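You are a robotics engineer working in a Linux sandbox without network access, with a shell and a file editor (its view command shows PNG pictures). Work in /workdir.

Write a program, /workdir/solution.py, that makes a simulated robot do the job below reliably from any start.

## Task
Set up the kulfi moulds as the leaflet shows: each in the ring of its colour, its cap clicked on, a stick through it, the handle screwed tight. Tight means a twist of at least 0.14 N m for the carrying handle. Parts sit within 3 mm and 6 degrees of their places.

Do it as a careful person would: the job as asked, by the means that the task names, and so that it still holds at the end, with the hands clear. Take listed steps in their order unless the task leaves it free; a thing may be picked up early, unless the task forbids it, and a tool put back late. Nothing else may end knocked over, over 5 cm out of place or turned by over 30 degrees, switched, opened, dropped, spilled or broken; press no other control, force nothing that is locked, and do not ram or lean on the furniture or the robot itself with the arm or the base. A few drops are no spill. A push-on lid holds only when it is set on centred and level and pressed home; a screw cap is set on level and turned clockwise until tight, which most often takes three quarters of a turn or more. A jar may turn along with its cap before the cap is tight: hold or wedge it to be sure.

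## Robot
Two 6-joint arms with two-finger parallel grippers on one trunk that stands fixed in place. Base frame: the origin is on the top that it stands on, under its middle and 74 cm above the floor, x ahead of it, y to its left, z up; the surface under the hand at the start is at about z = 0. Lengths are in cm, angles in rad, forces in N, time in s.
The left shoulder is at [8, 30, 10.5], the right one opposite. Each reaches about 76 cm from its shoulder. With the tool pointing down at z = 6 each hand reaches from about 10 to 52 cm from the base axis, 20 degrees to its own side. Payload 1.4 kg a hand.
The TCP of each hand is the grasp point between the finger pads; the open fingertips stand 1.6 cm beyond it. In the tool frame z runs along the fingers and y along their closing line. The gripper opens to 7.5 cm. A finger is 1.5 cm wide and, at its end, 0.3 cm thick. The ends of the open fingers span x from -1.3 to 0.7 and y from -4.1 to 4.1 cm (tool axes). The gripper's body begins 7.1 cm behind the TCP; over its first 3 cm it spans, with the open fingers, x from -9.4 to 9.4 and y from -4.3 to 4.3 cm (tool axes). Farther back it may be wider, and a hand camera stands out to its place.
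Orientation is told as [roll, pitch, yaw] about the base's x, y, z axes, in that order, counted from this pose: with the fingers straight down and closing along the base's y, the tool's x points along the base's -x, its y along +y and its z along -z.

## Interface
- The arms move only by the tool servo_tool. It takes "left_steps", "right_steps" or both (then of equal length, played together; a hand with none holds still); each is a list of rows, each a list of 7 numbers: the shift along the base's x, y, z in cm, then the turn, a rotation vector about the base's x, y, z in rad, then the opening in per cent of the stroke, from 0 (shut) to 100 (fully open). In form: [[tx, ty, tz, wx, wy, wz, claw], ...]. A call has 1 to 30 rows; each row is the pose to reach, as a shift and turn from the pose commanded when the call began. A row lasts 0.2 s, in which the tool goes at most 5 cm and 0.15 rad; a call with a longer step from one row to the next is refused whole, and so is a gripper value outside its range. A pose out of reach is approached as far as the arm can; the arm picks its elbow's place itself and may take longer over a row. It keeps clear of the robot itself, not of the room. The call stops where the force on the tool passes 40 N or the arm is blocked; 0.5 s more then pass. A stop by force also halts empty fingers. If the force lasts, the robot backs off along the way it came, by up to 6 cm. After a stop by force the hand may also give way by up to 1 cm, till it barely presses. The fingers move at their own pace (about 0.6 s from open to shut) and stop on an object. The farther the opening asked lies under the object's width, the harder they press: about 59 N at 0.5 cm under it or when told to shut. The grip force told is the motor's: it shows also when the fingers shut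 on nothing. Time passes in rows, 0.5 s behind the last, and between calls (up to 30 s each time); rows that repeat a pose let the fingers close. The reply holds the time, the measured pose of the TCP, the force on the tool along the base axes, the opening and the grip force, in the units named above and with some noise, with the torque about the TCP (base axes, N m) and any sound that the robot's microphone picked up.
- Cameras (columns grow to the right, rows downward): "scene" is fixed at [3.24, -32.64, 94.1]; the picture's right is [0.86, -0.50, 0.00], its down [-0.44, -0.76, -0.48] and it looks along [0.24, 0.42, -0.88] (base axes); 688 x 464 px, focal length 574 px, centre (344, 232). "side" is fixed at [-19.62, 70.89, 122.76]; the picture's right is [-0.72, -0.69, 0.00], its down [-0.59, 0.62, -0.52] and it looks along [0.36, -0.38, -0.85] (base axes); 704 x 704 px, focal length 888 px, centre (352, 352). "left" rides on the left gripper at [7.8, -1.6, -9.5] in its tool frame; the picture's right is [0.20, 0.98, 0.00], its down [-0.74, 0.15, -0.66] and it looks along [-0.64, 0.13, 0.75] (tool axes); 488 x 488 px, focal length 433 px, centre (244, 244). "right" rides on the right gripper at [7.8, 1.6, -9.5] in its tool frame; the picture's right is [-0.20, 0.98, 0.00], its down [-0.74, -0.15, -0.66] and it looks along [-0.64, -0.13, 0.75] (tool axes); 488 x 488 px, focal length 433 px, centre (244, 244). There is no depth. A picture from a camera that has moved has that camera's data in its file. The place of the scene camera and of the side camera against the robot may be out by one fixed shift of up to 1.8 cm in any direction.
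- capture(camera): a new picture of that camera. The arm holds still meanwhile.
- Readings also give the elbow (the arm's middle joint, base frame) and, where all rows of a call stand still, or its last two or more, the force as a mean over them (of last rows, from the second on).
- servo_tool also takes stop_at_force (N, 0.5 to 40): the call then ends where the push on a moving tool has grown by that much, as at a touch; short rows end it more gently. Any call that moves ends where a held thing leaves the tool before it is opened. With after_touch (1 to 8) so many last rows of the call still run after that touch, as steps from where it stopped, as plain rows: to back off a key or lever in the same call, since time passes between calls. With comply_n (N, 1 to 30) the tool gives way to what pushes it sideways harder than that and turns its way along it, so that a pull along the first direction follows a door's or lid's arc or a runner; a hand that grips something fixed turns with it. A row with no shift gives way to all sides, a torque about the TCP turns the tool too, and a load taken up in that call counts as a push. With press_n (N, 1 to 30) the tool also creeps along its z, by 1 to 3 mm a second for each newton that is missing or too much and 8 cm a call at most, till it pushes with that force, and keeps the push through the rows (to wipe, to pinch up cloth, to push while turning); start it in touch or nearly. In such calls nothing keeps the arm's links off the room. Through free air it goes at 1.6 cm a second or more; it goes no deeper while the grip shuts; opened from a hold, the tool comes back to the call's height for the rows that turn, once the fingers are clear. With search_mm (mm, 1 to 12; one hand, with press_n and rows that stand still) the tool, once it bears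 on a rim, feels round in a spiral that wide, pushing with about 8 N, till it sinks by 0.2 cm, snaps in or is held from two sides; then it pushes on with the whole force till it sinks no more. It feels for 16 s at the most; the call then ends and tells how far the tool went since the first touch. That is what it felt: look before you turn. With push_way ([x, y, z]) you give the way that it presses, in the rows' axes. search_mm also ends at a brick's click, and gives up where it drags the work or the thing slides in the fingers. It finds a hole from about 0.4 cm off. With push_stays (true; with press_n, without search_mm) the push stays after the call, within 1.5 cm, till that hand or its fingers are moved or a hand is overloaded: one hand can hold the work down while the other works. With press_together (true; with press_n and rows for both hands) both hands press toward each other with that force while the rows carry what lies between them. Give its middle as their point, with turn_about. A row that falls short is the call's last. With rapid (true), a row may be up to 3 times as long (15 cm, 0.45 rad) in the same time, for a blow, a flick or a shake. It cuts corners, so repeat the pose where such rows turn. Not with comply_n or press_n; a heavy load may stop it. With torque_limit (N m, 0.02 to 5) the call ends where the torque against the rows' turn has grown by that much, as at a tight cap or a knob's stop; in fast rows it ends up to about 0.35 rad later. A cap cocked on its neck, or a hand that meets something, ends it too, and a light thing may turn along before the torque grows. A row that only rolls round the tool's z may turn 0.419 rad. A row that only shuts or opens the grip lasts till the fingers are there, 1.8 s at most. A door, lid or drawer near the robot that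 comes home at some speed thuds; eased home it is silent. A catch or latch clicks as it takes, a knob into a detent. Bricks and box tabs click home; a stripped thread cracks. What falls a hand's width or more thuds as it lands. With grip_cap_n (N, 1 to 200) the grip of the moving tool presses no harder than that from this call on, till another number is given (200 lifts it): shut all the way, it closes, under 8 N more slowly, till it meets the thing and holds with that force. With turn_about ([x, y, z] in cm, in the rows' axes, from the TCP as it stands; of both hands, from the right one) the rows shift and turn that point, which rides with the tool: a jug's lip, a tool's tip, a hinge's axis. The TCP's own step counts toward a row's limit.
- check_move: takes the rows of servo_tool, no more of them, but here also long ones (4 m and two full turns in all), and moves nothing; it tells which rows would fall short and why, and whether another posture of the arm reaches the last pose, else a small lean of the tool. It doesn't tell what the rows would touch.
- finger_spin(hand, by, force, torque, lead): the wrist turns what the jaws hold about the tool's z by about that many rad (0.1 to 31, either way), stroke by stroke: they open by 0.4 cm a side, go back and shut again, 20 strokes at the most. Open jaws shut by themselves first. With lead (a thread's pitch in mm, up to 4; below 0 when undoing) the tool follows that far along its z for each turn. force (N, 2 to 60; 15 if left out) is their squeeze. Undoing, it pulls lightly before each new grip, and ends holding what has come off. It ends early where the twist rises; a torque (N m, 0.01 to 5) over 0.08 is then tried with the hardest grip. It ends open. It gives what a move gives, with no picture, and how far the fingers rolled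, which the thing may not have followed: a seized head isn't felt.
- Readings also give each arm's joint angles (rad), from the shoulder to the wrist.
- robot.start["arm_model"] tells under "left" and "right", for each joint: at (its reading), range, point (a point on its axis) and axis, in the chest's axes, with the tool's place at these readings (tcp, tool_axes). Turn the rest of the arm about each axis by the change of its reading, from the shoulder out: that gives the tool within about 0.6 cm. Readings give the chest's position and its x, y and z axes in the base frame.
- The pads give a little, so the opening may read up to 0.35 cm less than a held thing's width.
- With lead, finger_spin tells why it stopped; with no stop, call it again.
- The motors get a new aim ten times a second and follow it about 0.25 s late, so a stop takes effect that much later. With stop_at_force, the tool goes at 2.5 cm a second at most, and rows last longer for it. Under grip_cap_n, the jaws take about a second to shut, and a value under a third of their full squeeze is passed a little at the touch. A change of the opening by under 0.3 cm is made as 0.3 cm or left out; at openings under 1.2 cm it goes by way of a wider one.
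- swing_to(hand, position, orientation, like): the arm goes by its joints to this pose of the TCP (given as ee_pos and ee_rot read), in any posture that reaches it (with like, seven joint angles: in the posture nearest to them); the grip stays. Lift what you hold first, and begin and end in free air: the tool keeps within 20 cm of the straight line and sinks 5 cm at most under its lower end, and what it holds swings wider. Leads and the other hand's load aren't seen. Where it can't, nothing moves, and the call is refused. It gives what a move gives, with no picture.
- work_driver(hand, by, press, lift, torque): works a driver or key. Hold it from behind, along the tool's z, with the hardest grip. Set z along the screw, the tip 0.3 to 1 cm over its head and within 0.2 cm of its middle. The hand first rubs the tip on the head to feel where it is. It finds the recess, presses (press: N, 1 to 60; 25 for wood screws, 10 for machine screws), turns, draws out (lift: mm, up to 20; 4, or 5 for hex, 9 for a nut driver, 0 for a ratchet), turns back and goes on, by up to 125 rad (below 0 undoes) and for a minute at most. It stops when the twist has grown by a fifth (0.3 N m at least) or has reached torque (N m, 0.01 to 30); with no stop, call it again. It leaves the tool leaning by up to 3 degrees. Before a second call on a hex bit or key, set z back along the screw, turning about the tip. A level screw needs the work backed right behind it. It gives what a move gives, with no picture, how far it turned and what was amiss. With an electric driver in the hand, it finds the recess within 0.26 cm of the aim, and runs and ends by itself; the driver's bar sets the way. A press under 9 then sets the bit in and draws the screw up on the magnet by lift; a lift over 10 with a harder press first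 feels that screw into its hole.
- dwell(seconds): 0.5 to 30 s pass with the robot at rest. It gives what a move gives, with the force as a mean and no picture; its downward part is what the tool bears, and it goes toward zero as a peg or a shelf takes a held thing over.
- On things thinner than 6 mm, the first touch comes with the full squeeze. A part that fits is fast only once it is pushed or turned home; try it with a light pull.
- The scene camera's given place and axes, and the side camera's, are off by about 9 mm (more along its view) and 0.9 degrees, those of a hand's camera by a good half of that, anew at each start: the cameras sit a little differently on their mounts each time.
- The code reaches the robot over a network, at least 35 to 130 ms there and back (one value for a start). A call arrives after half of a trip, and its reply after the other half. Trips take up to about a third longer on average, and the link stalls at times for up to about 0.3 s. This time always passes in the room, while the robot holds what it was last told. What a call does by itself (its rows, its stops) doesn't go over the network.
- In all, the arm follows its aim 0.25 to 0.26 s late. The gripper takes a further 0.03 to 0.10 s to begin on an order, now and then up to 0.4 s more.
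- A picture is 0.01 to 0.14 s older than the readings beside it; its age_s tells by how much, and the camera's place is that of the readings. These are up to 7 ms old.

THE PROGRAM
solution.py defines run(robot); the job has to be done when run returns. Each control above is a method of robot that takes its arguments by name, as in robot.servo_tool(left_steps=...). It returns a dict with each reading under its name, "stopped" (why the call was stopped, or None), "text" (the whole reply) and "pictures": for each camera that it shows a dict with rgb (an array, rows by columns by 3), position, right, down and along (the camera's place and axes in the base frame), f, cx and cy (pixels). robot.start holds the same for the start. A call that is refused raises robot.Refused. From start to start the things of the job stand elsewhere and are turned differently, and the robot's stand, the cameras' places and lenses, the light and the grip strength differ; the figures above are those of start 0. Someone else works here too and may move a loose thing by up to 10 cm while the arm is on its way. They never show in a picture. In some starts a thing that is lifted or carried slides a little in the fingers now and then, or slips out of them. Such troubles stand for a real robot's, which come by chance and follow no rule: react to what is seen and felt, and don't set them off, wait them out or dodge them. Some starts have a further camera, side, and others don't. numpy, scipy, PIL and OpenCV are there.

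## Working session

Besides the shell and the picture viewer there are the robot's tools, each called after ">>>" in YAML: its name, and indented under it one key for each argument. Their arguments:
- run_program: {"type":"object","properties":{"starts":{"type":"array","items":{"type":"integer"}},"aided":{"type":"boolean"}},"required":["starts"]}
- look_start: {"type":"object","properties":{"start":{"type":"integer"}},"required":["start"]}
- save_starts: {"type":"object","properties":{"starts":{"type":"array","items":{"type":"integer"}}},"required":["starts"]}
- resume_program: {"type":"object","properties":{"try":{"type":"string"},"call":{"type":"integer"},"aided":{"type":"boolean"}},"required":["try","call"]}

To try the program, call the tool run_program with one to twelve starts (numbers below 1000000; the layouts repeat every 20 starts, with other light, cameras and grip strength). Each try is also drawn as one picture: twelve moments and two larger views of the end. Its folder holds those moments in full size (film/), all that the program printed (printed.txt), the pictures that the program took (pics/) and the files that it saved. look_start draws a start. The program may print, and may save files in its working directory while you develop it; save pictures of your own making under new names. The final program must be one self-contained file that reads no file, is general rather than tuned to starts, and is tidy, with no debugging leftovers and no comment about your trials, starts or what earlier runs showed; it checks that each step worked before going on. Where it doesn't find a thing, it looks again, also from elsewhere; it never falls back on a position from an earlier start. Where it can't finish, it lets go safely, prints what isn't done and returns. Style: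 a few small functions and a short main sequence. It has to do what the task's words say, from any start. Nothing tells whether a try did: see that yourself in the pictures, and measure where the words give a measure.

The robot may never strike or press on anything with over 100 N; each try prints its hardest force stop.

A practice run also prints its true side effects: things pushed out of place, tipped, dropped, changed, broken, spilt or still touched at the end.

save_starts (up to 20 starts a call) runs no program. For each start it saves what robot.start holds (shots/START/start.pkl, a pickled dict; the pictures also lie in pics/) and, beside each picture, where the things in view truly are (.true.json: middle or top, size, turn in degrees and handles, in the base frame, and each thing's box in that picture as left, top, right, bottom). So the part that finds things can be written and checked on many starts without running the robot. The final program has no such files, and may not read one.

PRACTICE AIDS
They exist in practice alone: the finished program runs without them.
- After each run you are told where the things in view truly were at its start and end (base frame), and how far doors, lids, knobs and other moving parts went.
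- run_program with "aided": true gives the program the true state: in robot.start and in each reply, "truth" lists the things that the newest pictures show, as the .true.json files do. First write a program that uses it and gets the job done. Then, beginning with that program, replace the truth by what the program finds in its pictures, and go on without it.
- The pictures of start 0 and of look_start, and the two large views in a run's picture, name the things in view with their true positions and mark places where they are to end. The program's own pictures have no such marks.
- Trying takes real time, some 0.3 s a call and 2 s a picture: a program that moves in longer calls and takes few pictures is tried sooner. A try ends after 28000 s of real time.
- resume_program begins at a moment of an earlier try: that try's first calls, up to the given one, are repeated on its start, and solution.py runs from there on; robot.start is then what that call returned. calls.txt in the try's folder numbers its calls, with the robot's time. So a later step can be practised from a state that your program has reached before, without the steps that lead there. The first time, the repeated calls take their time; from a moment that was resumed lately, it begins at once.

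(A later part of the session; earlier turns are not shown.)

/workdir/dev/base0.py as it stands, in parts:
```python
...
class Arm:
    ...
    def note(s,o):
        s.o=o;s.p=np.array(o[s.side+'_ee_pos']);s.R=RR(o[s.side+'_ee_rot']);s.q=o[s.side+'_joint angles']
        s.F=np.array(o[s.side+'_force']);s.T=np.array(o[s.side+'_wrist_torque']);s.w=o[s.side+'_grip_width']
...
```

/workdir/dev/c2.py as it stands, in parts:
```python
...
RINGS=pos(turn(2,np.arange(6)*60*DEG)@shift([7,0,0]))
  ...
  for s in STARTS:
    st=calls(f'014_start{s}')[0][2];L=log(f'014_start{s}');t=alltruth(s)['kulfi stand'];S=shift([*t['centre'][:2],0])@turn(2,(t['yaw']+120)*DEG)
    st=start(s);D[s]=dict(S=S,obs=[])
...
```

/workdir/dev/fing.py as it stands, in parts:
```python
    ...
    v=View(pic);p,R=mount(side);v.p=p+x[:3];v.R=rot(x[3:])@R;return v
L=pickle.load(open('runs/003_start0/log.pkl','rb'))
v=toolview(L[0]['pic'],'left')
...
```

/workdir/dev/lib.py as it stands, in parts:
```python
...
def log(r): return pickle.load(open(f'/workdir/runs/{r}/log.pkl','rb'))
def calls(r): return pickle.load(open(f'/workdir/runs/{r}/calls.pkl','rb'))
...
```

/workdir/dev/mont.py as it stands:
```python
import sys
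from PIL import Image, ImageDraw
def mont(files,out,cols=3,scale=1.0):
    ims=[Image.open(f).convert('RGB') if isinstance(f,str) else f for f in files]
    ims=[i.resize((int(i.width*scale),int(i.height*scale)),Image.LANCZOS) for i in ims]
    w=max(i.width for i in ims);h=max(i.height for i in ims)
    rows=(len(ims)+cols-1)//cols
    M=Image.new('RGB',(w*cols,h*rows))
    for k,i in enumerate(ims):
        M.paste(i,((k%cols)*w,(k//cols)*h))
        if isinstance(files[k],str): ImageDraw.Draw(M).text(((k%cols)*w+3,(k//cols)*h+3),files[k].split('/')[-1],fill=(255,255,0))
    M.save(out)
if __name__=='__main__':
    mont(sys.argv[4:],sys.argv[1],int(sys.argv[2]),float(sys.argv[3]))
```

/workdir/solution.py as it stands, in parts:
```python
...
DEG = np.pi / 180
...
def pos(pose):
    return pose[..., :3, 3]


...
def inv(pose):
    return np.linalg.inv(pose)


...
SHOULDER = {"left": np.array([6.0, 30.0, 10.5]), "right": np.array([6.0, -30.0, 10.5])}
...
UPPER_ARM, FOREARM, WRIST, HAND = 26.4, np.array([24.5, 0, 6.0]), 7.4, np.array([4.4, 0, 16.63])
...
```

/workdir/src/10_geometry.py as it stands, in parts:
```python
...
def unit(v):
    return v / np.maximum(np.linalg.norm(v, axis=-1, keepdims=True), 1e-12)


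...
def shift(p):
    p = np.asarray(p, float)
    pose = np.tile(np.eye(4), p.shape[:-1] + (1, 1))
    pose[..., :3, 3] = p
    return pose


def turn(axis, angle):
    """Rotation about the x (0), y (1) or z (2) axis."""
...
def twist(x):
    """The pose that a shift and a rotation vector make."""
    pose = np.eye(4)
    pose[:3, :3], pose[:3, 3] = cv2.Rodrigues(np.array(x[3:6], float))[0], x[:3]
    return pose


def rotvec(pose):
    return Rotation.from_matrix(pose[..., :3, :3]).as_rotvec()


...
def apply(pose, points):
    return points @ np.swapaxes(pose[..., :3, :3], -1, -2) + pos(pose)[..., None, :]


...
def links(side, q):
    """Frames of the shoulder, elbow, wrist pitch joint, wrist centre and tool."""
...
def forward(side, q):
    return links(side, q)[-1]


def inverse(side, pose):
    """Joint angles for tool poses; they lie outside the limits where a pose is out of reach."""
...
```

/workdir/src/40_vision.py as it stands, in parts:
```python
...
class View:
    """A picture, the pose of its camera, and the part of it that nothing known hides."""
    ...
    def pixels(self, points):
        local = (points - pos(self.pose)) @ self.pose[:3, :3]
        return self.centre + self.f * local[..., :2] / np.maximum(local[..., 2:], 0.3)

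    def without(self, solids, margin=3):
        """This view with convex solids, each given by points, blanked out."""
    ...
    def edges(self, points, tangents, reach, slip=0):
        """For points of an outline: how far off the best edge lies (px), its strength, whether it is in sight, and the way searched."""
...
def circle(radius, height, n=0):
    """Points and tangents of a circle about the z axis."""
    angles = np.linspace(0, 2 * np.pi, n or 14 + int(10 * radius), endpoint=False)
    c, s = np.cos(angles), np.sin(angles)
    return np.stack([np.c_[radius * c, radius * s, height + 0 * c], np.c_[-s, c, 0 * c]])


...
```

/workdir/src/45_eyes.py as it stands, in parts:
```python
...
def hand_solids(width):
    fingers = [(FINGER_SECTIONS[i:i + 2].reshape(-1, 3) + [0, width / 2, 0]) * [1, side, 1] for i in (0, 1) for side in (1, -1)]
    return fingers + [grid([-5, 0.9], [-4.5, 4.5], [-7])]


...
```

View /workdir/v/m.png

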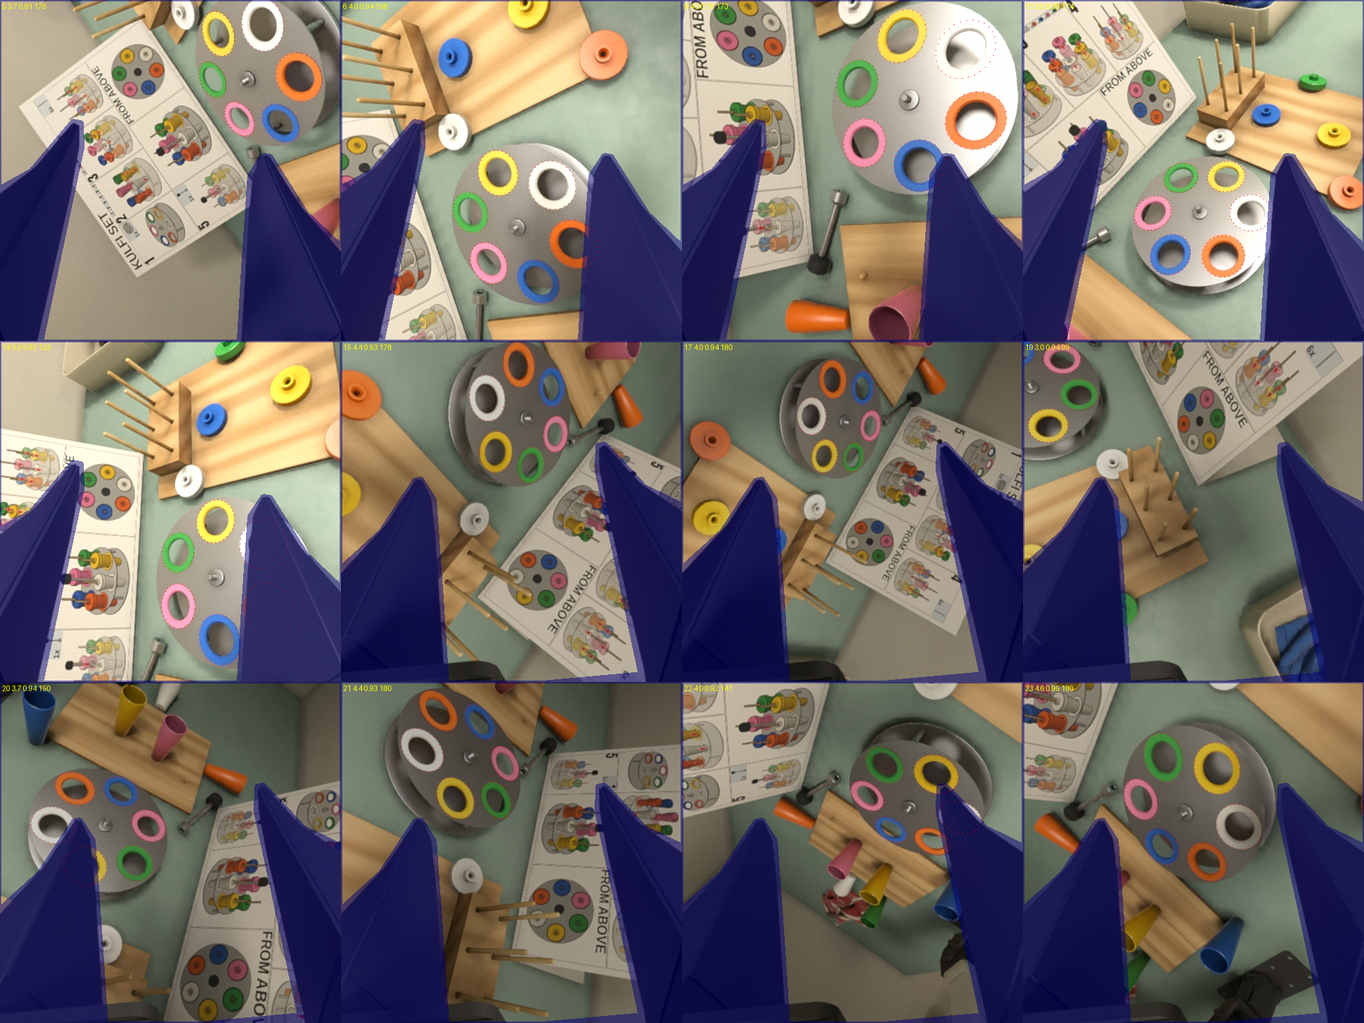

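```bash
cd /workdir && cat > dev/c3.py <<'EOF'
exec(open('dev/lib.py').read())
from scipy.optimize import least_squares
D=pickle.load(open('/tmp/c2.pkl','rb'))
def gravity(side,q):
    def h(q):
        sh,el,pi,wr,tool=links(side,q)
        return .9*pos(sh@shift([0,0,13]))[...,2]+1.0*pos(el@shift([12,0,5]))[...,2]+.5*pos(wr)[...,2]+.9*pos(tool@shift([-3,0,-9]))[...,2]
    return np.stack([(h(q+1e-4*e)-h(q))/1e-4 for e in np.eye(6)],-1)*9.81/100
def run(mode,show=False,common=np.zeros(6)):
  ALL=[];PAR=[]
  for s,d in D.items():
    for side in('left','right'):
        O=[o for o in d['obs'] if o['side']==side and o['support']>.75 and o['seen']>80];given,m,sp=d[side]
        q=inverse(side,np.array([o['tool'] for o in O]));cam=np.array([o['cam'] for o in O]);Z=np.array([o['pose'] for o in O])
        W=np.array([np.linalg.cholesky(np.linalg.inv(o['spread']*4+np.diag([.02]*3+[.001]*3)**2)).T for o in O]);G=gravity(side,q);Wm=np.linalg.cholesky(np.linalg.inv(sp*2)).T
        sig=np.r_[[3*DEG]*6,[.004 if 'sag' in mode else 1e-7]*6,[.3 if 'base' in mode else 1e-6]*3,[.01 if 'base' in mode else 1e-7]*2,.05,.05,.05 if 'z' in mode else 1e-4,.01,[.02 if 'gain' in mode else 1e-7]*6,[.01 if 'back' in mode else 1e-7]*6]
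        def parts(x):
            y=x[6:]*sig;mt=shift(pos(m))@twist(-np.linalg.solve(Wm,x[:6]))@shift(-pos(m))@m
            B=shift(SHOULDER[side])@twist([*y[12:17],0])@shift(-SHOULDER[side]);S=shift(y[17:20])@d['S']@turn(2,y[20])
            P=cam@inv(B@forward(side,q+y[:6]-(y[6:12]+common)*G+y[21:27]*q-y[27:33]*np.tanh(G*10))@mt)@S
            return np.c_[pos(Z)-pos(P),rotvec(Z@inv(P))]
        res=lambda x:np.r_[np.einsum('nij,nj->ni',W,parts(x)).ravel(),x]
        r=least_squares(res,np.zeros(6+len(sig)),loss='soft_l1',f_scale=2,max_nfev=15);e=parts(r.x);ALL.append(np.c_[e[:,:3],e[:,3:]/DEG,(r.fun[:e.size].reshape(-1,6)**2).sum(1)]);y=r.x[6:]*sig;PAR.append(np.r_[r.x[:6],y])
        if show: print(s,side[0],len(O),y[:6]/DEG,y[6:12]*1000,y[12:15],y[17:20],np.sqrt((ALL[-1]**2).mean(0))[:6],ALL[-1][:,6].mean().round(1))
  A=np.vstack(ALL);print(mode,'rms',np.sqrt((A[:,:6]**2).mean(0)),'chi',np.median(A[:,6]),A[:,6].mean());return np.array(PAR)
if __name__=='__main__':
  for mode in('','sag','base','gain','back','z','sag base z'): P=run(mode,mode=='sag');print('   mean mount',P[:,:6].mean(0),'sag',P[:,12:18].mean(0)*1000,'gain',P[:,27:33].mean(0)*100,'back',P[:,33:39].mean(0)/DEG)
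EOF
time python3 dev/c3.py
```

```text
 rms [0.16 0.21 0.25 0.57 0.57 0.26] chi 49.33950956424883 117.79106309437185
   mean mount [ 0.14 -0.01  0.13 -0.41  3.54 -1.22] sag [ 0.  0.  0. -0.  0.  0.] gain [-0.  0. -0. -0. -0. -0.] back [-0.  0.  0.  0.  0. -0.]
0 l 8 [-2.08 -1.69 -1.03 -1.04  2.19  3.41] [-0.    3.96  5.96  0.61 11.51  0.34] [-0.  0. -0.] [ 0.07 -0.   -0.  ] [0.17 0.09 0.18 1.01 0.51 0.21] 64.1
0 r 7 [-1.17 -0.44 -0.79  2.14  1.09  3.68] [-0.    1.91  4.65  0.4   3.38  0.15] [ 0. -0.  0.] [-0.01  0.01 -0.  ] [0.17 0.15 0.2  0.28 0.56 0.22] 68.7
1 l 9 [ 0.28  1.04 -1.92  2.86  1.94  2.2 ] [-0.    0.49  2.86 -4.86  2.57 -0.29] [ 0. -0.  0.] [-0.02  0.03 -0.  ] [0.21 0.24 0.15 0.5  0.4  0.28] 85.0
1 r 7 [-1.19  1.65  1.46  2.79 -0.38 -1.94] [ 0.   -2.44 -3.53  2.86 -5.72 -2.65] [0. 0. 0.] [-0.65 -0.2   0.  ] [0.29 0.41 0.13 0.29 0.54 0.18] 417.9
3 l 6 [-0.27 -0.62 -1.48 -0.49  0.45 -0.45] [ 0.    4.28  3.73  5.34 10.17  0.15] [-0.  0.  0.] [ 0.17 -0.1   0.  ] [0.06 0.08 0.1  0.16 0.42 0.22] 19.1
3 r 8 [-0.27 -0.73 -1.1   0.89 -1.2   1.42] [ 0.    2.49  5.03 -2.09  4.39  0.19] [0. 0. 0.] [-0.08 -0.36 -0.  ] [0.14 0.14 0.13 0.18 0.61 0.26] 31.9
5 l 6 [-0.97 -3.21 -0.85 -2.18 -1.48  4.14] [-0.    9.01  6.25  2.16 17.59  0.23] [-0.  0.  0.] [ 0.11 -0.06 -0.  ] [0.11 0.42 0.14 0.96 0.65 0.27] 289.5
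5 r 7 [-0.54 -0.46 -1.04  0.43  0.95  0.84] [ 0.    2.37  3.08  6.1  16.86 -0.28] [-0.  0. -0.] [-0.01 -0.02 -0.  ] [0.17 0.1  0.11 0.26 0.76 0.24] 34.2
7 l 6 [ 1.43  0.13 -0.32  0.83 -2.22 -1.35] [-0.    3.73 -1.69  4.17  8.92 -2.65] [ 0. -0.  0.] [-0.09  0.02 -0.  ] [0.06 0.1  0.09 0.52 0.28 0.22] 28.7
7 r 8 [ 0.43 -0.68 -2.15 -0.38 -1.14  0.14] [-0.    3.17  7.71  4.32  5.7   7.  ] [ 0. -0.  0.] [ 0.02  0.02 -0.  ] [0.07 0.2  0.12 0.3  0.26 0.22] 44.8
9 l 5 [-1.14 -1.46 -0.17 -1.44  1.07 -0.39] [-0.    4.81  1.6   7.86 17.94 -0.14] [-0.  0. -0.] [ 0.16 -0.06  0.  ] [0.08 0.14 0.17 0.87 0.92 0.24] 66.4
9 r 7 [-0.54 -0.11 -1.27  1.04  1.27 -0.38] [0.   1.52 3.26 0.88 4.28 0.6 ] [-0.  0.  0.] [-0.  0. -0.] [0.23 0.11 0.13 0.14 0.66 0.28] 80.1
12 l 5 [-1.26 -2.54  0.15 -2.28  0.36 -1.08] [ 0.    7.73  1.16 -1.66 41.41 -0.32] [-0.  0. -0.] [ 0.42 -0.17 -0.  ] [0.15 0.12 0.35 0.33 0.24 0.43] 103.9
12 r 8 [ 0.45 -1.55  0.07 -1.12 -0.1  -1.59] [0.   3.34 2.39 2.3  9.1  1.18] [-0.  0.  0.] [ 0.   -0.01 -0.  ] [0.16 0.08 0.07 0.17 0.25 0.21] 42.9
14 l 6 [ 0.76 -0.08 -0.96  0.99 -0.66 -0.46] [0.   2.75 2.06 2.25 2.19 0.85] [ 0. -0. -0.] [-0.06  0.03 -0.  ] [0.09 0.06 0.12 0.15 0.51 0.14] 19.7
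14 r 6 [-0.33  0.99  0.55  0.45 -0.56 -2.83] [ 0.   -0.44 -2.1   8.9  -1.3   0.05] [0. 0. 0.] [-0.01 -0.02  0.  ] [0.17 0.16 0.1  0.39 0.38 0.2 ] 78.2
sag rms [0.16 0.19 0.15 0.49 0.52 0.24] chi 28.506719989804715 90.85835828367327
   mean mount [ 0.1   0.01  0.13 -0.33  2.56 -1.11] sag [-0.    3.04  2.65  2.47  9.31  0.28] gain [-0. -0.  0. -0.  0. -0.] back [ 0.  0.  0. -0.  0.  0.]
base rms [0.14 0.18 0.18 0.45 0.35 0.19] chi 27.665797558045654 79.40629091808714
   mean mount [ 0.2   0.01 -0.03 -0.34  3.42 -0.84] sag [ 0.  0.  0. -0.  0.  0.] gain [-0.  0. -0. -0. -0. -0.] back [ 0.  0. -0.  0.  0.  0.]
gain rms [0.18 0.22 0.26 0.52 0.58 0.41] chi 42.190719984322 146.50284062741576
   mean mount [ 0.15  0.02 -0.06 -0.27  1.97 -0.75] sag [-0. -0.  0. -0.  0. -0.] gain [-0.13  1.21 -0.11 -0.97 -0.66  0.  ] back [-0.  0.  0.  0.  0.  0.]
back rms [0.19 0.22 0.18 0.46 0.58 0.24] chi 30.09425407538477 128.44625783197637
   mean mount [ 0.04 -0.01 -0.07 -0.33  1.1  -0.92] sag [0. 0. 0. 0. 0. 0.] gain [-0.  0.  0. -0.  0.  0.] back [-0.    0.36 -0.    0.25  0.43 -0.11]
z rms [0.17 0.21 0.25 0.56 0.57 0.26] chi 50.178485190337774 115.1190324448207
   mean mount [ 0.14 -0.02  0.13 -0.4   3.54 -1.21] sag [ 0.  0.  0. -0.  0. -0.] gain [-0.  0. -0. -0. -0. -0.] back [-0.  0.  0. -0.  0.  0.]
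sag base z rms [0.13 0.12 0.12 0.34 0.32 0.2 ] chi 14.912691944929685 42.01750323322752
   mean mount [ 0.19  0.03  0.09 -0.27  2.67 -0.7 ] sag [ 0.    2.36  1.39 -0.13  8.89  0.32] gain [-0.  0. -0.  0. -0. -0.] back [0. 0. 0. 0. 0. 0.]
real	0m11.110s
user	0m11.247s
sys	0m0.012s
```

```bash
cd /workdir && cat > dev/c4.py <<'EOF'
exec(open('dev/c2.py').read().split("if __name__")[0])
from scipy.optimize import least_squares
D=pickle.load(open('/tmp/c2.pkl','rb'))
# rectified radial edge profiles of the stand's circles, by direction relative to the camera
V=[]
for s,d in D.items():
    L=log(f'014_start{s}')
    for o in d['obs']:
        if o['tool'] is not None and o['support']>.8 and o['seen']>130:
            V.append((s,o,View(L[o['i']]['pic'],o['cam']).without([apply(o['tool'],p) for p in hand_solids(7.51)])))
print(len(V))
def probe(name,r,z,centres,reach=3):
    A=[];b=[];w=[]
    for s,o,v in V:
        for c in centres:
            P,T=circle(r,z,36);rad=P*[1,1,0]/r;P=apply(o['pose'],P+c);R=o['pose'][:3,:3];off,st,seen,ac=v.edges(P,T@R.T,reach)
            g=lambda d:((v.pixels(P+1e-3*d)-v.pixels(P))*ac).sum(1)/1e-3
            facing=(unit(pos(v.pose)-P)*(rad@R.T)).sum(1)
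            A.append(np.c_[g(rad@R.T),g(R[:,2]),facing]);b.append(off);w.append(st)
    A,b,w=np.vstack(A),np.concatenate(b),np.concatenate(w);out=[]
    for lo,hi in((-1,-.5),(-.5,-.2),(-.2,.2),(.2,.5),(.5,1)):
        k=(A[:,2]>lo)&(A[:,2]<=hi)&(w>.4);d=b[k]/A[k,0];out.append(f"{np.median(d):+.3f}±{np.median(abs(d-np.median(d))):.3f}({k.sum()/((A[:,2]>lo)&(A[:,2]<=hi)).sum():.1f})")
    print(name,*out)
probe('outer',2.756,5,RINGS);probe('chamfer',2.1,5,RINGS,2);probe('hole',1.87,4.7,RINGS,2);probe('plate',10,4.9,[np.zeros(3)],4);probe('base',10,.7,[np.zeros(3)],4)
probe('hub',1.0,5.3,[np.zeros(3)],2)
ims=[]
L=log('003_start0')
for i,box in((12,(215,180,315,260)),(9,(140,140,240,220)),(12,(160,0,320,128)),(12,(120,220,220,300))):
    ims.append(Image.fromarray(L[i]['pic']['rgb']).crop(box).resize((400,320),Image.BICUBIC))
mont(ims,'v/m.png',4)
EOF
time python3 dev/c4.py
```

```text
84
outer +0.020±0.024(1.0) +0.003±0.016(0.9) -0.007±0.015(0.9) +0.004±0.015(0.9) +0.030±0.028(1.0)
chamfer -0.131±0.043(0.2) -0.109±0.024(0.3) -0.118±0.038(0.3) -0.187±0.022(0.7) -0.169±0.023(1.0)
hole -0.093±0.055(1.0) -0.062±0.029(0.9) -0.059±0.024(0.9) -0.104±0.027(0.9) -0.193±0.047(0.9)
plate -0.037±0.057(0.9) -0.007±0.030(0.9) +0.005±0.028(0.8) +0.038±0.045(0.9) +0.092±0.111(0.9)
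base -0.127±0.143(0.7) -0.080±0.124(0.5) -0.010±0.061(0.7) +0.046±0.047(0.8) +0.116±0.092(0.8)
hub +0.066±0.113(0.7) +0.098±0.022(0.9) -0.002±0.057(0.9) +0.045±0.034(1.0) +0.129±0.059(1.0)
real	0m1.161s
user	0m1.149s
sys	0m0.169s
```

View /workdir/v/m.png

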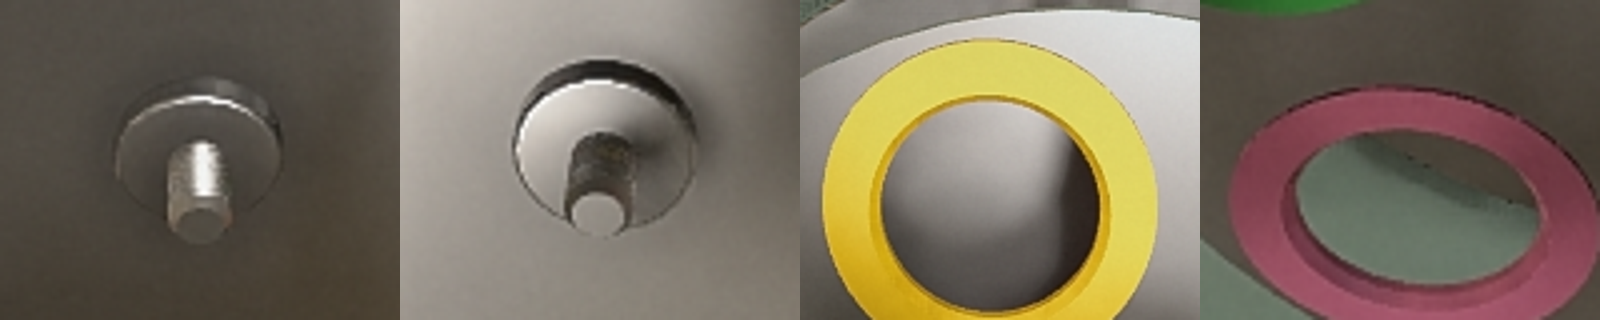

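```bash
cd /workdir && cat > dev/c5.py <<'EOF'
exec(open('dev/c3.py').read().split("def run(")[0])
for s,side in((1,'right'),(5,'left'),(12,'left'),(0,'left'),(3,'right')):
    d=D[s];given,m,sp=d[side];print(s,side)
    for o in d['obs']:
        if o['side']!=side or o['support']<.75: continue
        q=inverse(side,o['tool']);true=d['S']@inv(o['pose'])@o['cam']@inv(m)
        print(' ',o['i'],'dq',(inverse(side,true)-q)/DEG,'q',q,'G',gravity(side,q)[1:],o['seen'],'sd',(np.sqrt(np.diag(o['spread']))[3:5]/DEG).round(2))
EOF
python3 dev/c5.py
```

```text
1 right
  15 dq [ 2.22  1.11  2.39 -0.69 -2.59  1.94] q [-0.22 -0.89  1.93  1.29  0.78  1.76] G [ 1.43 -4.29 -1.03  0.39  0.08] 171 sd [0.17 0.18]
  17 dq [-0.63  3.89 -2.9   4.31 -0.8  -1.35] q [ 0.17 -0.07  1.52  1.36  0.11  1.85] G [-4.44 -4.93 -0.58  0.18  0.04] 132 sd [0.17 0.16]
  18 dq [-2.65  3.   -0.93  3.17 -1.03 -3.35] q [ 0.64 -0.3   1.69  1.41  0.1   1.17] G [-2.61 -4.75 -0.52  0.17  0.04] 164 sd [0.1  0.11]
  20 dq [-1.44  1.56  1.37  1.35  0.56 -2.21] q [ 0.31 -0.5   1.52  1.44 -0.19 -1.83] G [-0.71 -4.25 -1.07 -0.19 -0.07] 144 sd [0.15 0.19]
  21 dq [-0.24  3.39 -0.16  1.61 -0.29 -1.19] q [ 0.21 -0.56  2.02  1.   -0.12 -1.88] G [-1.51 -5.45 -1.09 -0.15 -0.07] 116 sd [0.14 0.14]
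  22 dq [-1.02  1.34  1.87  1.13  0.11 -1.56] q [ 0.13 -0.76  1.81  1.44  0.3  -1.89] G [ 0.74 -4.34 -1.07  0.07 -0.08] 98 sd [0.19 0.16]
  25 dq [-7.46  0.06  2.43 -0.77  3.1  -8.23] q [ 1.13 -0.76  1.99  1.26 -0.47 -1.63] G [ 0.24 -4.81 -0.95 -0.33 -0.07] 115 sd [0.21 0.15]
5 left
  4 dq [-10.25   2.19  -2.65  10.01   5.02 -11.02] q [-1.04 -0.86  2.25  1.12  1.    1.75] G [ 0.57 -5.01 -0.76  0.51  0.06] 180 sd [0.13 0.13]
  5 dq [-16.61  -1.85  -0.38  -0.88  12.17  -6.61] q [-0.81 -0.81  1.82  1.35  0.04 -1.28] G [ 1.05 -4.3  -1.17 -0.06 -0.08] 176 sd [0.1  0.09]
  6 dq [-3.71 -2.78  1.68 -3.25  2.45  1.21] q [-0.63 -0.39  1.83  1.18 -0.44 -1.66] G [-2.33 -5.13 -0.79 -0.35 -0.06] 168 sd [0.12 0.13]
  9 dq [ 0.27 -2.8   1.01 -1.41 -0.09  4.37] q [ 0.15 -0.24  1.81  1.36 -0.8  -1.06] G [-3.01 -4.78 -0.24 -0.55 -0.07] 173 sd [0.15 0.18]
  13 dq [ 4.28  0.   -2.12 11.02 -2.31 18.  ] q [ 0.5  -0.81  2.17  1.29 -1.28 -1.82] G [ 0.64 -4.71 -0.54 -0.6  -0.03] 174 sd [0.17 0.17]
  14 dq [-2.25 -4.28  1.25 -1.75  1.87  2.73] q [-0.28 -0.75  2.21  0.81 -0.76 -1.74] G [-0.44 -5.47 -1.09 -0.36 -0.08] 123 sd [0.22 0.17]
12 left
  6 dq [ 1.32 -2.48  0.03  0.35  0.32  1.94] q [ 0.11 -0.57  2.    1.33 -0.67 -1.72] G [-0.93 -4.88 -0.55 -0.48 -0.03] 175 sd [0.21 0.21]
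  7 dq [-2.33 -2.87  1.6  -2.74  2.25 -1.68] q [-0.62 -0.39  1.85  1.18 -0.45 -1.65] G [-2.3  -5.13 -0.77 -0.35 -0.06] 157 sd [0.14 0.15]
  9 dq [-16.13  -2.15  -0.48  -0.47  13.   -10.26] q [-0.84 -0.84  1.82  1.32  0.07 -1.28] G [ 1.17 -4.29 -1.23 -0.05 -0.09] 155 sd [0.12 0.12]
  10 dq [-5.35 -3.55  0.08 -0.91  3.47 -4.16] q [-0.23 -0.86  1.99  1.32  0.08  1.39] G [ 0.95 -4.61 -1.04  0.14  0.08] 141 sd [0.11 0.11]
  15 dq [ 3.02  0.99 -3.6  10.53 -0.3  12.42] q [ 0.5  -0.8   2.18  1.3  -1.28 -1.84] G [ 0.57 -4.73 -0.52 -0.61 -0.03] 180 sd [0.21 0.21]
0 left
  3 dq [ 0.88  0.56 -0.72  1.62  1.82  5.32] q [ 0.83 -0.36  1.77  1.36 -0.77 -1.49] G [-2.2  -4.78 -0.5  -0.52 -0.05] 86 sd [0.41 0.48]
  4 dq [-0.83 -2.1   1.45 -1.69  2.44  2.69] q [ 0.15 -0.24  1.82  1.4  -0.8  -1.06] G [-2.97 -4.72 -0.17 -0.55 -0.06] 135 sd [0.22 0.2 ]
  5 dq [-1.82 -2.14  0.82 -0.95  2.97  2.05] q [ 0.11 -0.56  2.    1.34 -0.67 -1.73] G [-0.93 -4.87 -0.55 -0.48 -0.03] 157 sd [0.17 0.22]
  6 dq [-3.07 -1.29  0.91 -1.78  4.39  1.46] q [-0.62 -0.39  1.84  1.19 -0.45 -1.65] G [-2.34 -5.12 -0.77 -0.35 -0.06] 116 sd [0.17 0.18]
  8 dq [-14.61  -1.2    0.33  -0.    13.38  -5.39] q [-0.83 -0.84  1.82  1.35  0.05 -1.25] G [ 1.22 -4.25 -1.2  -0.06 -0.08] 153 sd [0.09 0.1 ]
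  9 dq [-8.19 -1.8  -0.02  0.12  6.36 -2.02] q [-0.23 -0.85  2.    1.33  0.09  1.39] G [ 0.92 -4.62 -1.03  0.14  0.08] 160 sd [0.09 0.1 ]
  10 dq [-1.39 -1.53  1.03 -0.53  1.25  2.92] q [ 0.17 -0.07  1.52  1.38  0.13  1.84] G [-4.4  -4.89 -0.54  0.2   0.03] 116 sd [0.17 0.18]
  12 dq [-7.63  2.48 -1.29  6.58  6.04 -7.26] q [-1.04 -0.86  2.26  1.15  1.01  1.73] G [ 0.57 -4.98 -0.73  0.53  0.05] 138 sd [0.17 0.21]
3 right
  16 dq [ 0.81 -0.21  0.99 -0.67 -2.6   3.1 ] q [ 1.11 -0.22  1.54  1.28  0.09 -0.26] G [-3.25 -4.84 -0.77  0.03 -0.01] 180 sd [0.08 0.07]
  17 dq [ 0.45 -0.05  0.91 -0.37 -1.69  2.79] q [ 1.23  0.12  1.29  1.45 -0.48 -1.19] G [-5.58 -4.67 -0.39 -0.4  -0.05] 180 sd [0.11 0.1 ]
  18 dq [ 0.73 -0.47  1.78 -0.6  -1.77  2.9 ] q [ 1.47 -0.11  1.63  1.25 -0.91 -1.86] G [-4.22 -4.99 -0.52 -0.56 -0.02] 97 sd [0.35 0.25]
  19 dq [ 0.48 -0.72  0.8  -0.5  -1.12  2.13] q [ 1.17 -0.77  1.99  1.27 -0.49 -1.6 ] G [ 0.4  -4.75 -0.96 -0.34 -0.07] 180 sd [0.1 0.1]
  20 dq [ 1.6  -0.11  0.61 -0.26 -1.55  3.49] q [ 0.33 -0.5   1.52  1.45 -0.2  -1.81] G [-0.7  -4.23 -1.06 -0.2  -0.07] 180 sd [0.12 0.12]
  21 dq [ 1.14  0.43  0.36  0.28 -3.24  2.83] q [ 1.17 -0.43  1.84  1.02  0.27  1.58] G [-2.26 -5.34 -1.06  0.23  0.08] 175 sd [0.1 0.1]
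  22 dq [ 0.91  0.06 -0.18  0.33 -2.93  3.12] q [ 0.7  -0.11  1.84  0.98  1.14  0.95] G [-4.34 -5.12 -0.43  0.6   0.1 ] 180 sd [0.1  0.09]
  23 dq [ 1.09  0.86 -1.84  2.04 -2.76  2.25] q [ 0.56 -0.04  1.46  1.11  1.05  1.82] G [-4.71 -5.04 -0.74  0.53  0.05] 180 sd [0.2  0.19]
```

```bash
cd /workdir && cat > dev/c5.py <<'EOF'
exec(open('dev/c3.py').read().split("def run(")[0])
for s,side in((1,'right'),(5,'left'),(12,'left'),(0,'left'),(3,'right')):
    d=D[s];given,m,sp=d[side];print(s,side)
    for o in d['obs']:
        if o['side']!=side or o['support']<.75 or o['seen']<110: continue
        q=inverse(side,o['tool']);true=d['S']@inv(o['pose'])@o['cam']@inv(m);A=turn(2,-q[0])[:3,:3];w=rotvec(true@inv(o['tool']))
        wr=shift(-HAND)
        print(' ',o['i'],'dp',pos(true)-pos(o['tool']),'dwrist(arm)',A@(pos(true@wr)-pos(o['tool']@wr)),'w(arm)',A@w/DEG,'w(tool)',o['tool'][:3,:3].T@w/DEG,'q',q.round(1))
EOF
python3 dev/c5.py
```

```text
1 right
  15 dp [ 0.83 -0.12 -1.73] dwrist(arm) [ 1.1   0.23 -1.  ] w(arm) [-0.93  4.13 -0.61] w(tool) [ 2.84 -1.65  2.74] q [-0.2 -0.9  1.9  1.3  0.8  1.8]
  17 dp [-0.02 -0.57 -1.18] dwrist(arm) [ 1.28 -0.3  -0.55] w(arm) [-1.12  5.17  0.42] w(tool) [ 4.76 -2.33 -0.17] q [ 0.2 -0.1  1.5  1.4  0.1  1.9]
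  18 dp [ 0.56 -1.42 -1.12] dwrist(arm) [ 1.02 -0.96 -0.67] w(arm) [-1.86  4.97  0.23] w(tool) [ 5.29  0.42 -0.35] q [ 0.6 -0.3  1.7  1.4  0.1  1.2]
  20 dp [ 0.32 -0.29 -1.67] dwrist(arm) [ 1.09 -0.32 -0.93] w(arm) [-0.81  4.7   0.63] w(tool) [-4.34 -0.92 -1.87] q [ 0.3 -0.5  1.5  1.4 -0.2 -1.8]
  21 dp [ 0.35 -0.1  -1.76] dwrist(arm) [ 1.31 -0.07 -0.93] w(arm) [-0.93  4.99  0.53] w(tool) [-4.73 -1.09 -1.58] q [ 0.2 -0.6  2.   1.  -0.1 -1.9]
  25 dp [ 1.14 -1.14 -1.43] dwrist(arm) [ 0.33 -1.29 -1.04] w(arm) [-1.56  5.32  0.39] w(tool) [-4.24  0.76 -3.51] q [ 1.1 -0.8  2.   1.3 -0.5 -1.6]
5 left
  4 dp [-1.36 -1.07  0.72] dwrist(arm) [-0.61 -1.59  0.3 ] w(arm) [ 1.44 -0.13 -2.96] w(tool) [-2.86 -0.07  1.63] q [-1.  -0.9  2.3  1.1  1.   1.7]
  5 dp [-1.22 -0.58  1.05] dwrist(arm) [-1.21 -1.28  0.33] w(arm) [ 2.97 -4.55 -3.27] w(tool) [ 4.6  -1.16  4.2 ] q [-0.8 -0.8  1.8  1.4  0.  -1.3]
  6 dp [-1.13 -0.55  0.35] dwrist(arm) [-0.91 -1.18  0.23] w(arm) [ 2.51 -4.92 -3.35] w(tool) [ 2.72 -0.28  5.86] q [-0.6 -0.4  1.8  1.2 -0.4 -1.7]
  9 dp [-0.74  0.09  0.35] dwrist(arm) [-1.04  0.1   0.52] w(arm) [ 0.65 -6.33 -2.71] w(tool) [ 2.07 -1.24  6.48] q [ 0.2 -0.2  1.8  1.4 -0.8 -1.1]
  13 dp [-1.84 -0.39  0.5 ] dwrist(arm) [-1.49  0.56  0.38] w(arm) [ 0.14 -8.44 -1.07] w(tool) [1.33 0.73 8.37] q [ 0.5 -0.8  2.2  1.3 -1.3 -1.8]
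  14 dp [-1.49 -0.07  0.53] dwrist(arm) [-1.51 -0.46  0.33] w(arm) [ 2.6  -6.68 -2.01] w(tool) [2.56 0.28 6.99] q [-0.3 -0.8  2.2  0.8 -0.8 -1.7]
12 left
  6 dp [-0.62  0.38  0.51] dwrist(arm) [-1.12  0.3   0.47] w(arm) [ 0.91 -3.29  0.03] w(tool) [ 2.49 -0.5   2.29] q [ 0.1 -0.6  2.   1.3 -0.7 -1.7]
  7 dp [-0.54 -0.24  0.46] dwrist(arm) [-0.98 -0.74  0.25] w(arm) [ 1.07 -3.34  0.14] w(tool) [ 2.92 -0.78  1.79] q [-0.6 -0.4  1.8  1.2 -0.4 -1.6]
  9 dp [-0.95 -0.36  1.36] dwrist(arm) [-1.4  -1.04  0.32] w(arm) [ 0.11 -4.96  0.31] w(tool) [ 4.64 -1.71 -0.46] q [-0.8 -0.8  1.8  1.3  0.1 -1.3]
  10 dp [-0.65 -0.38  1.09] dwrist(arm) [-1.61 -0.45  0.27] w(arm) [-0.33 -4.82  0.05] w(tool) [-4.66 -1.09 -0.63] q [-0.2 -0.9  2.   1.3  0.1  1.4]
  15 dp [-1.29 -0.22  0.68] dwrist(arm) [-1.14  0.43  0.96] w(arm) [ 1.22 -3.94 -0.39] w(tool) [ 0.51 -0.81  4.03] q [ 0.5 -0.8  2.2  1.3 -1.3 -1.8]
0 left
  4 dp [-0.59  0.09 -0.64] dwrist(arm) [-0.71 -0.3   0.08] w(arm) [ 2.72 -4.23 -2.26] w(tool) [-0.23 -2.53  4.9 ] q [ 0.2 -0.2  1.8  1.4 -0.8 -1.1]
  5 dp [-0.7  -0.11 -0.41] dwrist(arm) [-0.78 -0.42  0.11] w(arm) [ 3.32 -3.56 -2.22] w(tool) [ 1.11 -2.15  4.77] q [ 0.1 -0.6  2.   1.3 -0.7 -1.7]
  6 dp [-0.37 -0.18 -0.43] dwrist(arm) [-0.39 -1.01  0.07] w(arm) [ 4.4  -2.86 -2.03] w(tool) [ 1.12 -2.78  4.76] q [-0.6 -0.4  1.8  1.2 -0.4 -1.7]
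  8 dp [-0.33  0.02  0.16] dwrist(arm) [-0.71 -1.07 -0.08] w(arm) [ 4.98 -2.42 -1.2 ] w(tool) [ 1.72 -3.26  4.31] q [-0.8 -0.8  1.8  1.3  0.1 -1.3]
  9 dp [-0.27 -0.43  0.88] dwrist(arm) [-0.93 -0.81  0.13] w(arm) [ 3.5  -2.24 -2.62] w(tool) [-2.76  0.64  4.02] q [-0.2 -0.9  2.   1.3  0.1  1.4]
  10 dp [ 0.01 -0.5   0.5 ] dwrist(arm) [-0.66 -0.62  0.19] w(arm) [ 2.09 -0.63 -3.74] w(tool) [-0.93  1.13  4.07] q [ 0.2 -0.1  1.5  1.4  0.1  1.8]
  12 dp [-0.79 -0.91  0.79] dwrist(arm) [ 0.02 -1.25 -0.14] w(arm) [ 3.51  1.19 -1.52] w(tool) [-1.74  2.35  2.73] q [-1.  -0.9  2.3  1.1  1.   1.7]
3 right
  16 dp [ 0.11 -0.09 -0.36] dwrist(arm) [ 0.05  0.32 -0.33] w(arm) [-0.65  0.33 -3.17] w(tool) [2.09 0.66 2.41] q [ 1.1 -0.2  1.5  1.3  0.1 -0.3]
  17 dp [-0.03 -0.24 -0.15] dwrist(arm) [ 0.06  0.24 -0.36] w(arm) [-0.96 -0.84 -2.38] w(tool) [0.4  1.54 2.18] q [ 1.2  0.1  1.3  1.4 -0.5 -1.2]
  19 dp [-0.01 -0.29 -0.09] dwrist(arm) [-0.17  0.07 -0.23] w(arm) [ 0.27 -1.43 -1.69] w(tool) [0.53 0.84 1.99] q [ 1.2 -0.8  2.   1.3 -0.5 -1.6]
  20 dp [-0.13  0.1  -0.23] dwrist(arm) [ 0.08  0.33 -0.2 ] w(arm) [ 0.93 -0.49 -2.03] w(tool) [-0.09  0.54  2.22] q [ 0.3 -0.5  1.5  1.4 -0.2 -1.8]
  21 dp [ 0.38  0.16 -0.73] dwrist(arm) [ 0.2   0.38 -0.33] w(arm) [-0.73  1.74 -3.05] w(tool) [ 1.15 -2.55  2.24] q [ 1.2 -0.4  1.8  1.   0.3  1.6]
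  22 dp [-0.03  0.34 -0.54] dwrist(arm) [-0.    0.43  0.04] w(arm) [-2.15  2.99 -1.54] w(tool) [ 2.12 -1.66  2.94] q [ 0.7 -0.1  1.8  1.   1.1  1. ]
  23 dp [ 0.1   0.48 -0.33] dwrist(arm) [0.11 0.54 0.33] w(arm) [-1.64  2.97 -1.43] w(tool) [ 0.7  -2.42  2.69] q [ 0.6 -0.   1.5  1.1  1.   1.8]
```

```bash
cd /workdir && cat > dev/c6.py <<'EOF'
exec(open('dev/c3.py').read().split("if __name__")[0].replace(".3 if 'base' in mode else 1e-6]*3,[.01 if 'base' in mode","1.5 if 'base' in mode else 1e-6]*3,[.02 if 'tilt' in mode"))
for s,side in((1,'right'),(5,'left'),(12,'left')):
    C=calls(f'014_start{s}');e=np.array([pos(forward(side,np.array(c[2][side+'_joint angles'])))-c[2][side+'_ee_pos'] for c in C if side+'_ee_pos' in c[2]]);print(s,side,e.mean(0),e.std(0))
for mode in('base','base sag','base back','base tilt','base gain','base sag back'): P=run(mode,mode=='base sag');print('   mean mount',P[:,:6].mean(0),'sag',P[:,12:18].mean(0)*1000,'gain',P[:,27:33].mean(0)*100,'back',P[:,33:39].mean(0)/DEG)
EOF
python3 dev/c6.py
```

```text
1 right [-10.94  33.15  21.42] [21.51 23.21  9.55]
5 left [-13.2   11.16  22.27] [19.07 14.85  8.79]
12 left [-13.79  10.08  22.56] [19.55 16.08  9.37]
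base rms [0.18 0.25 0.22 0.53 0.57 0.25] chi 37.7935580633375 118.5436359923374
   mean mount [ 0.12 -0.01 -0.02 -0.36  2.81 -0.81] sag [-0.  0.  0.  0.  0. -0.] gain [-0.  0. -0. -0.  0. -0.] back [-0.  0. -0.  0.  0. -0.]
0 l 8 [-0.56 -1.23 -1.88 -1.6   2.16  4.09] [-0.    2.18  9.44  4.82  8.74 -0.92] [-0.54 -0.66  0.24] [ 0.  0. -0.] [0.16 0.1  0.18 0.94 0.52 0.21] 52.0
0 r 7 [ 0.28  0.48 -0.16  1.5   0.61  4.31] [0.   1.63 3.71 1.78 3.36 0.04] [ 1.02 -0.34  0.83] [-0.  0. -0.] [0.21 0.17 0.21 0.42 1.1  0.1 ] 212.5
1 l 9 [-0.21 -0.55 -1.29  3.46  1.77  2.03] [-0.    1.51  2.6  -3.6  12.18  2.94] [ 1.02 -0.41 -0.42] [-0.  0.  0.] [0.12 0.13 0.06 0.57 0.42 0.27] 45.2
1 r 7 [-0.23 -0.81 -0.14  5.02 -0.65 -1.13] [-0.    1.55  2.11  1.13  6.13 -0.18] [ 2.12  0.2  -0.41] [-0. -0.  0.] [0.05 0.11 0.09 0.55 0.42 0.18] 20.5
3 l 6 [-0.35 -0.32 -1.11 -0.86  0.41 -0.26] [-0.    3.33  2.58  4.74  4.72  0.53] [-0.36  0.22  0.04] [ 0. -0.  0.] [0.05 0.07 0.09 0.17 0.38 0.19] 14.4
3 r 8 [ 0.37 -0.41  0.05  0.17 -1.21  2.37] [ 0.    2.52  2.23  0.62  2.85 -0.06] [ 0.44 -0.09  0.37] [-0.  0. -0.] [0.26 0.23 0.19 0.28 0.86 0.37] 96.6
5 l 6 [-0.19 -0.51 -0.04 -4.34 -0.82  3.95] [ 0.    3.61  4.54 -0.47  2.26 -0.05] [-1.42  0.31  0.77] [ 0. -0. -0.] [0.11 0.2  0.17 0.56 0.66 0.25] 75.1
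5 r 7 [ 0.32  1.14 -1.04  1.02  0.08  1.99] [ 0.   -1.65 -1.78  1.32  1.96  0.04] [-0.13 -0.45 -0.27] [0. 0. 0.] [0.27 0.22 0.2  0.24 0.56 0.21] 184.0
7 l 6 [ 0.26 -0.88  3.02 -0.39 -2.24 -1.41] [ 0.    6.19 -6.61  9.39 13.89 -1.95] [0.53 0.4  0.7 ] [-0. -0. -0.] [0.04 0.08 0.11 0.5  0.31 0.17] 21.1
7 r 8 [ 0.    0.7  -0.72 -0.92 -1.09  0.65] [ 0.    2.33  0.71  0.12  2.97 -0.03] [-0.75 -0.44  0.44] [ 0.  0. -0.] [0.22 0.4  0.29 0.57 0.42 0.33] 164.0
9 l 5 [-0.73  0.22 -1.63 -1.12  1.2  -0.26] [ 0.   -0.17 -0.89  0.63  2.33  0.01] [-1.13  0.36 -0.61] [ 0. -0.  0.] [0.1  0.3  0.12 0.68 0.39 0.3 ] 94.1
9 r 7 [ 0.24  0.72 -0.6   0.04  1.15  0.26] [0.   0.83 2.38 1.3  1.67 0.04] [ 0.44 -0.61  0.57] [-0.  0. -0.] [0.25 0.19 0.21 0.26 1.01 0.36] 124.6
12 l 5 [-0.7  -0.8  -0.33 -3.27  0.76 -0.45] [ 0.    2.85  1.11 -1.25  1.08  0.01] [-1.41  0.13  0.21] [ 0. -0. -0.] [0.15 0.4  0.21 0.47 0.28 0.13] 199.9
12 r 8 [-0.34 -1.28 -0.17 -0.98 -0.24 -1.17] [ 0.    3.16  2.25  1.32  4.88 -0.06] [-0.73  0.38 -0.06] [ 0. -0.  0.] [0.13 0.1  0.1  0.14 0.18 0.21] 42.7
14 l 6 [ 0.13  0.09 -1.2   1.05 -0.58 -0.54] [0.   2.27 2.36 1.78 2.82 0.03] [0.22 0.28 0.01] [-0. -0.  0.] [0.1  0.09 0.14 0.17 0.5  0.16] 24.3
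14 r 6 [-0.21  1.4  -0.45  1.51 -0.69 -2.63] [-0.   -1.38 -2.34  4.43  1.1  -0.01] [ 0.08  0.07 -0.3 ] [-0. -0.  0.] [0.19 0.16 0.1  0.35 0.43 0.21] 91.6
base sag rms [0.17 0.21 0.17 0.48 0.59 0.25] chi 37.907155976642336 90.53560332301248
   mean mount [ 0.1   0.01  0.03 -0.13  2.06 -0.32] sag [0.   1.92 1.52 1.75 4.56 0.02] gain [ 0.  0.  0. -0. -0. -0.] back [-0.  0. -0. -0.  0.  0.]
base back rms [0.14 0.15 0.12 0.42 0.59 0.23] chi 22.88044610675725 55.68458087744167
   mean mount [ 0.07  0.01 -0.14 -0.26  0.82 -0.6 ] sag [ 0.  0.  0.  0. -0.  0.] gain [ 0.  0. -0. -0.  0.  0.] back [ 0.    0.36  0.    0.18  0.47 -0.08]
base tilt rms [0.17 0.19 0.17 0.39 0.37 0.22] chi 31.2201961433709 93.5686270422689
   mean mount [ 0.16 -0.01 -0.05 -0.18  2.92 -0.46] sag [-0.  0.  0. -0.  0.  0.] gain [-0.  0. -0.  0. -0.  0.] back [ 0.  0.  0. -0.  0. -0.]
base gain rms [0.17 0.21 0.21 0.44 0.6  0.24] chi 27.032614980691122 98.69585794210974
   mean mount [ 0.11  0.01  0.02 -0.19  1.43 -0.55] sag [-0.  0.  0. -0. -0.  0.] gain [-0.18  1.04 -0.3  -1.06 -0.91  0.05] back [ 0.  0. -0.  0.  0.  0.]
base sag back rms [0.14 0.15 0.14 0.4  0.55 0.2 ] chi 24.018687212680888 60.40702662331558
   mean mount [ 0.04  0.01 -0.03 -0.28  0.66 -0.69] sag [-0.    0.59  0.98  1.55  0.13 -0.01] gain [-0. -0. -0. -0. -0.  0.] back [ 0.    0.29  0.    0.01  0.51 -0.08]
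```

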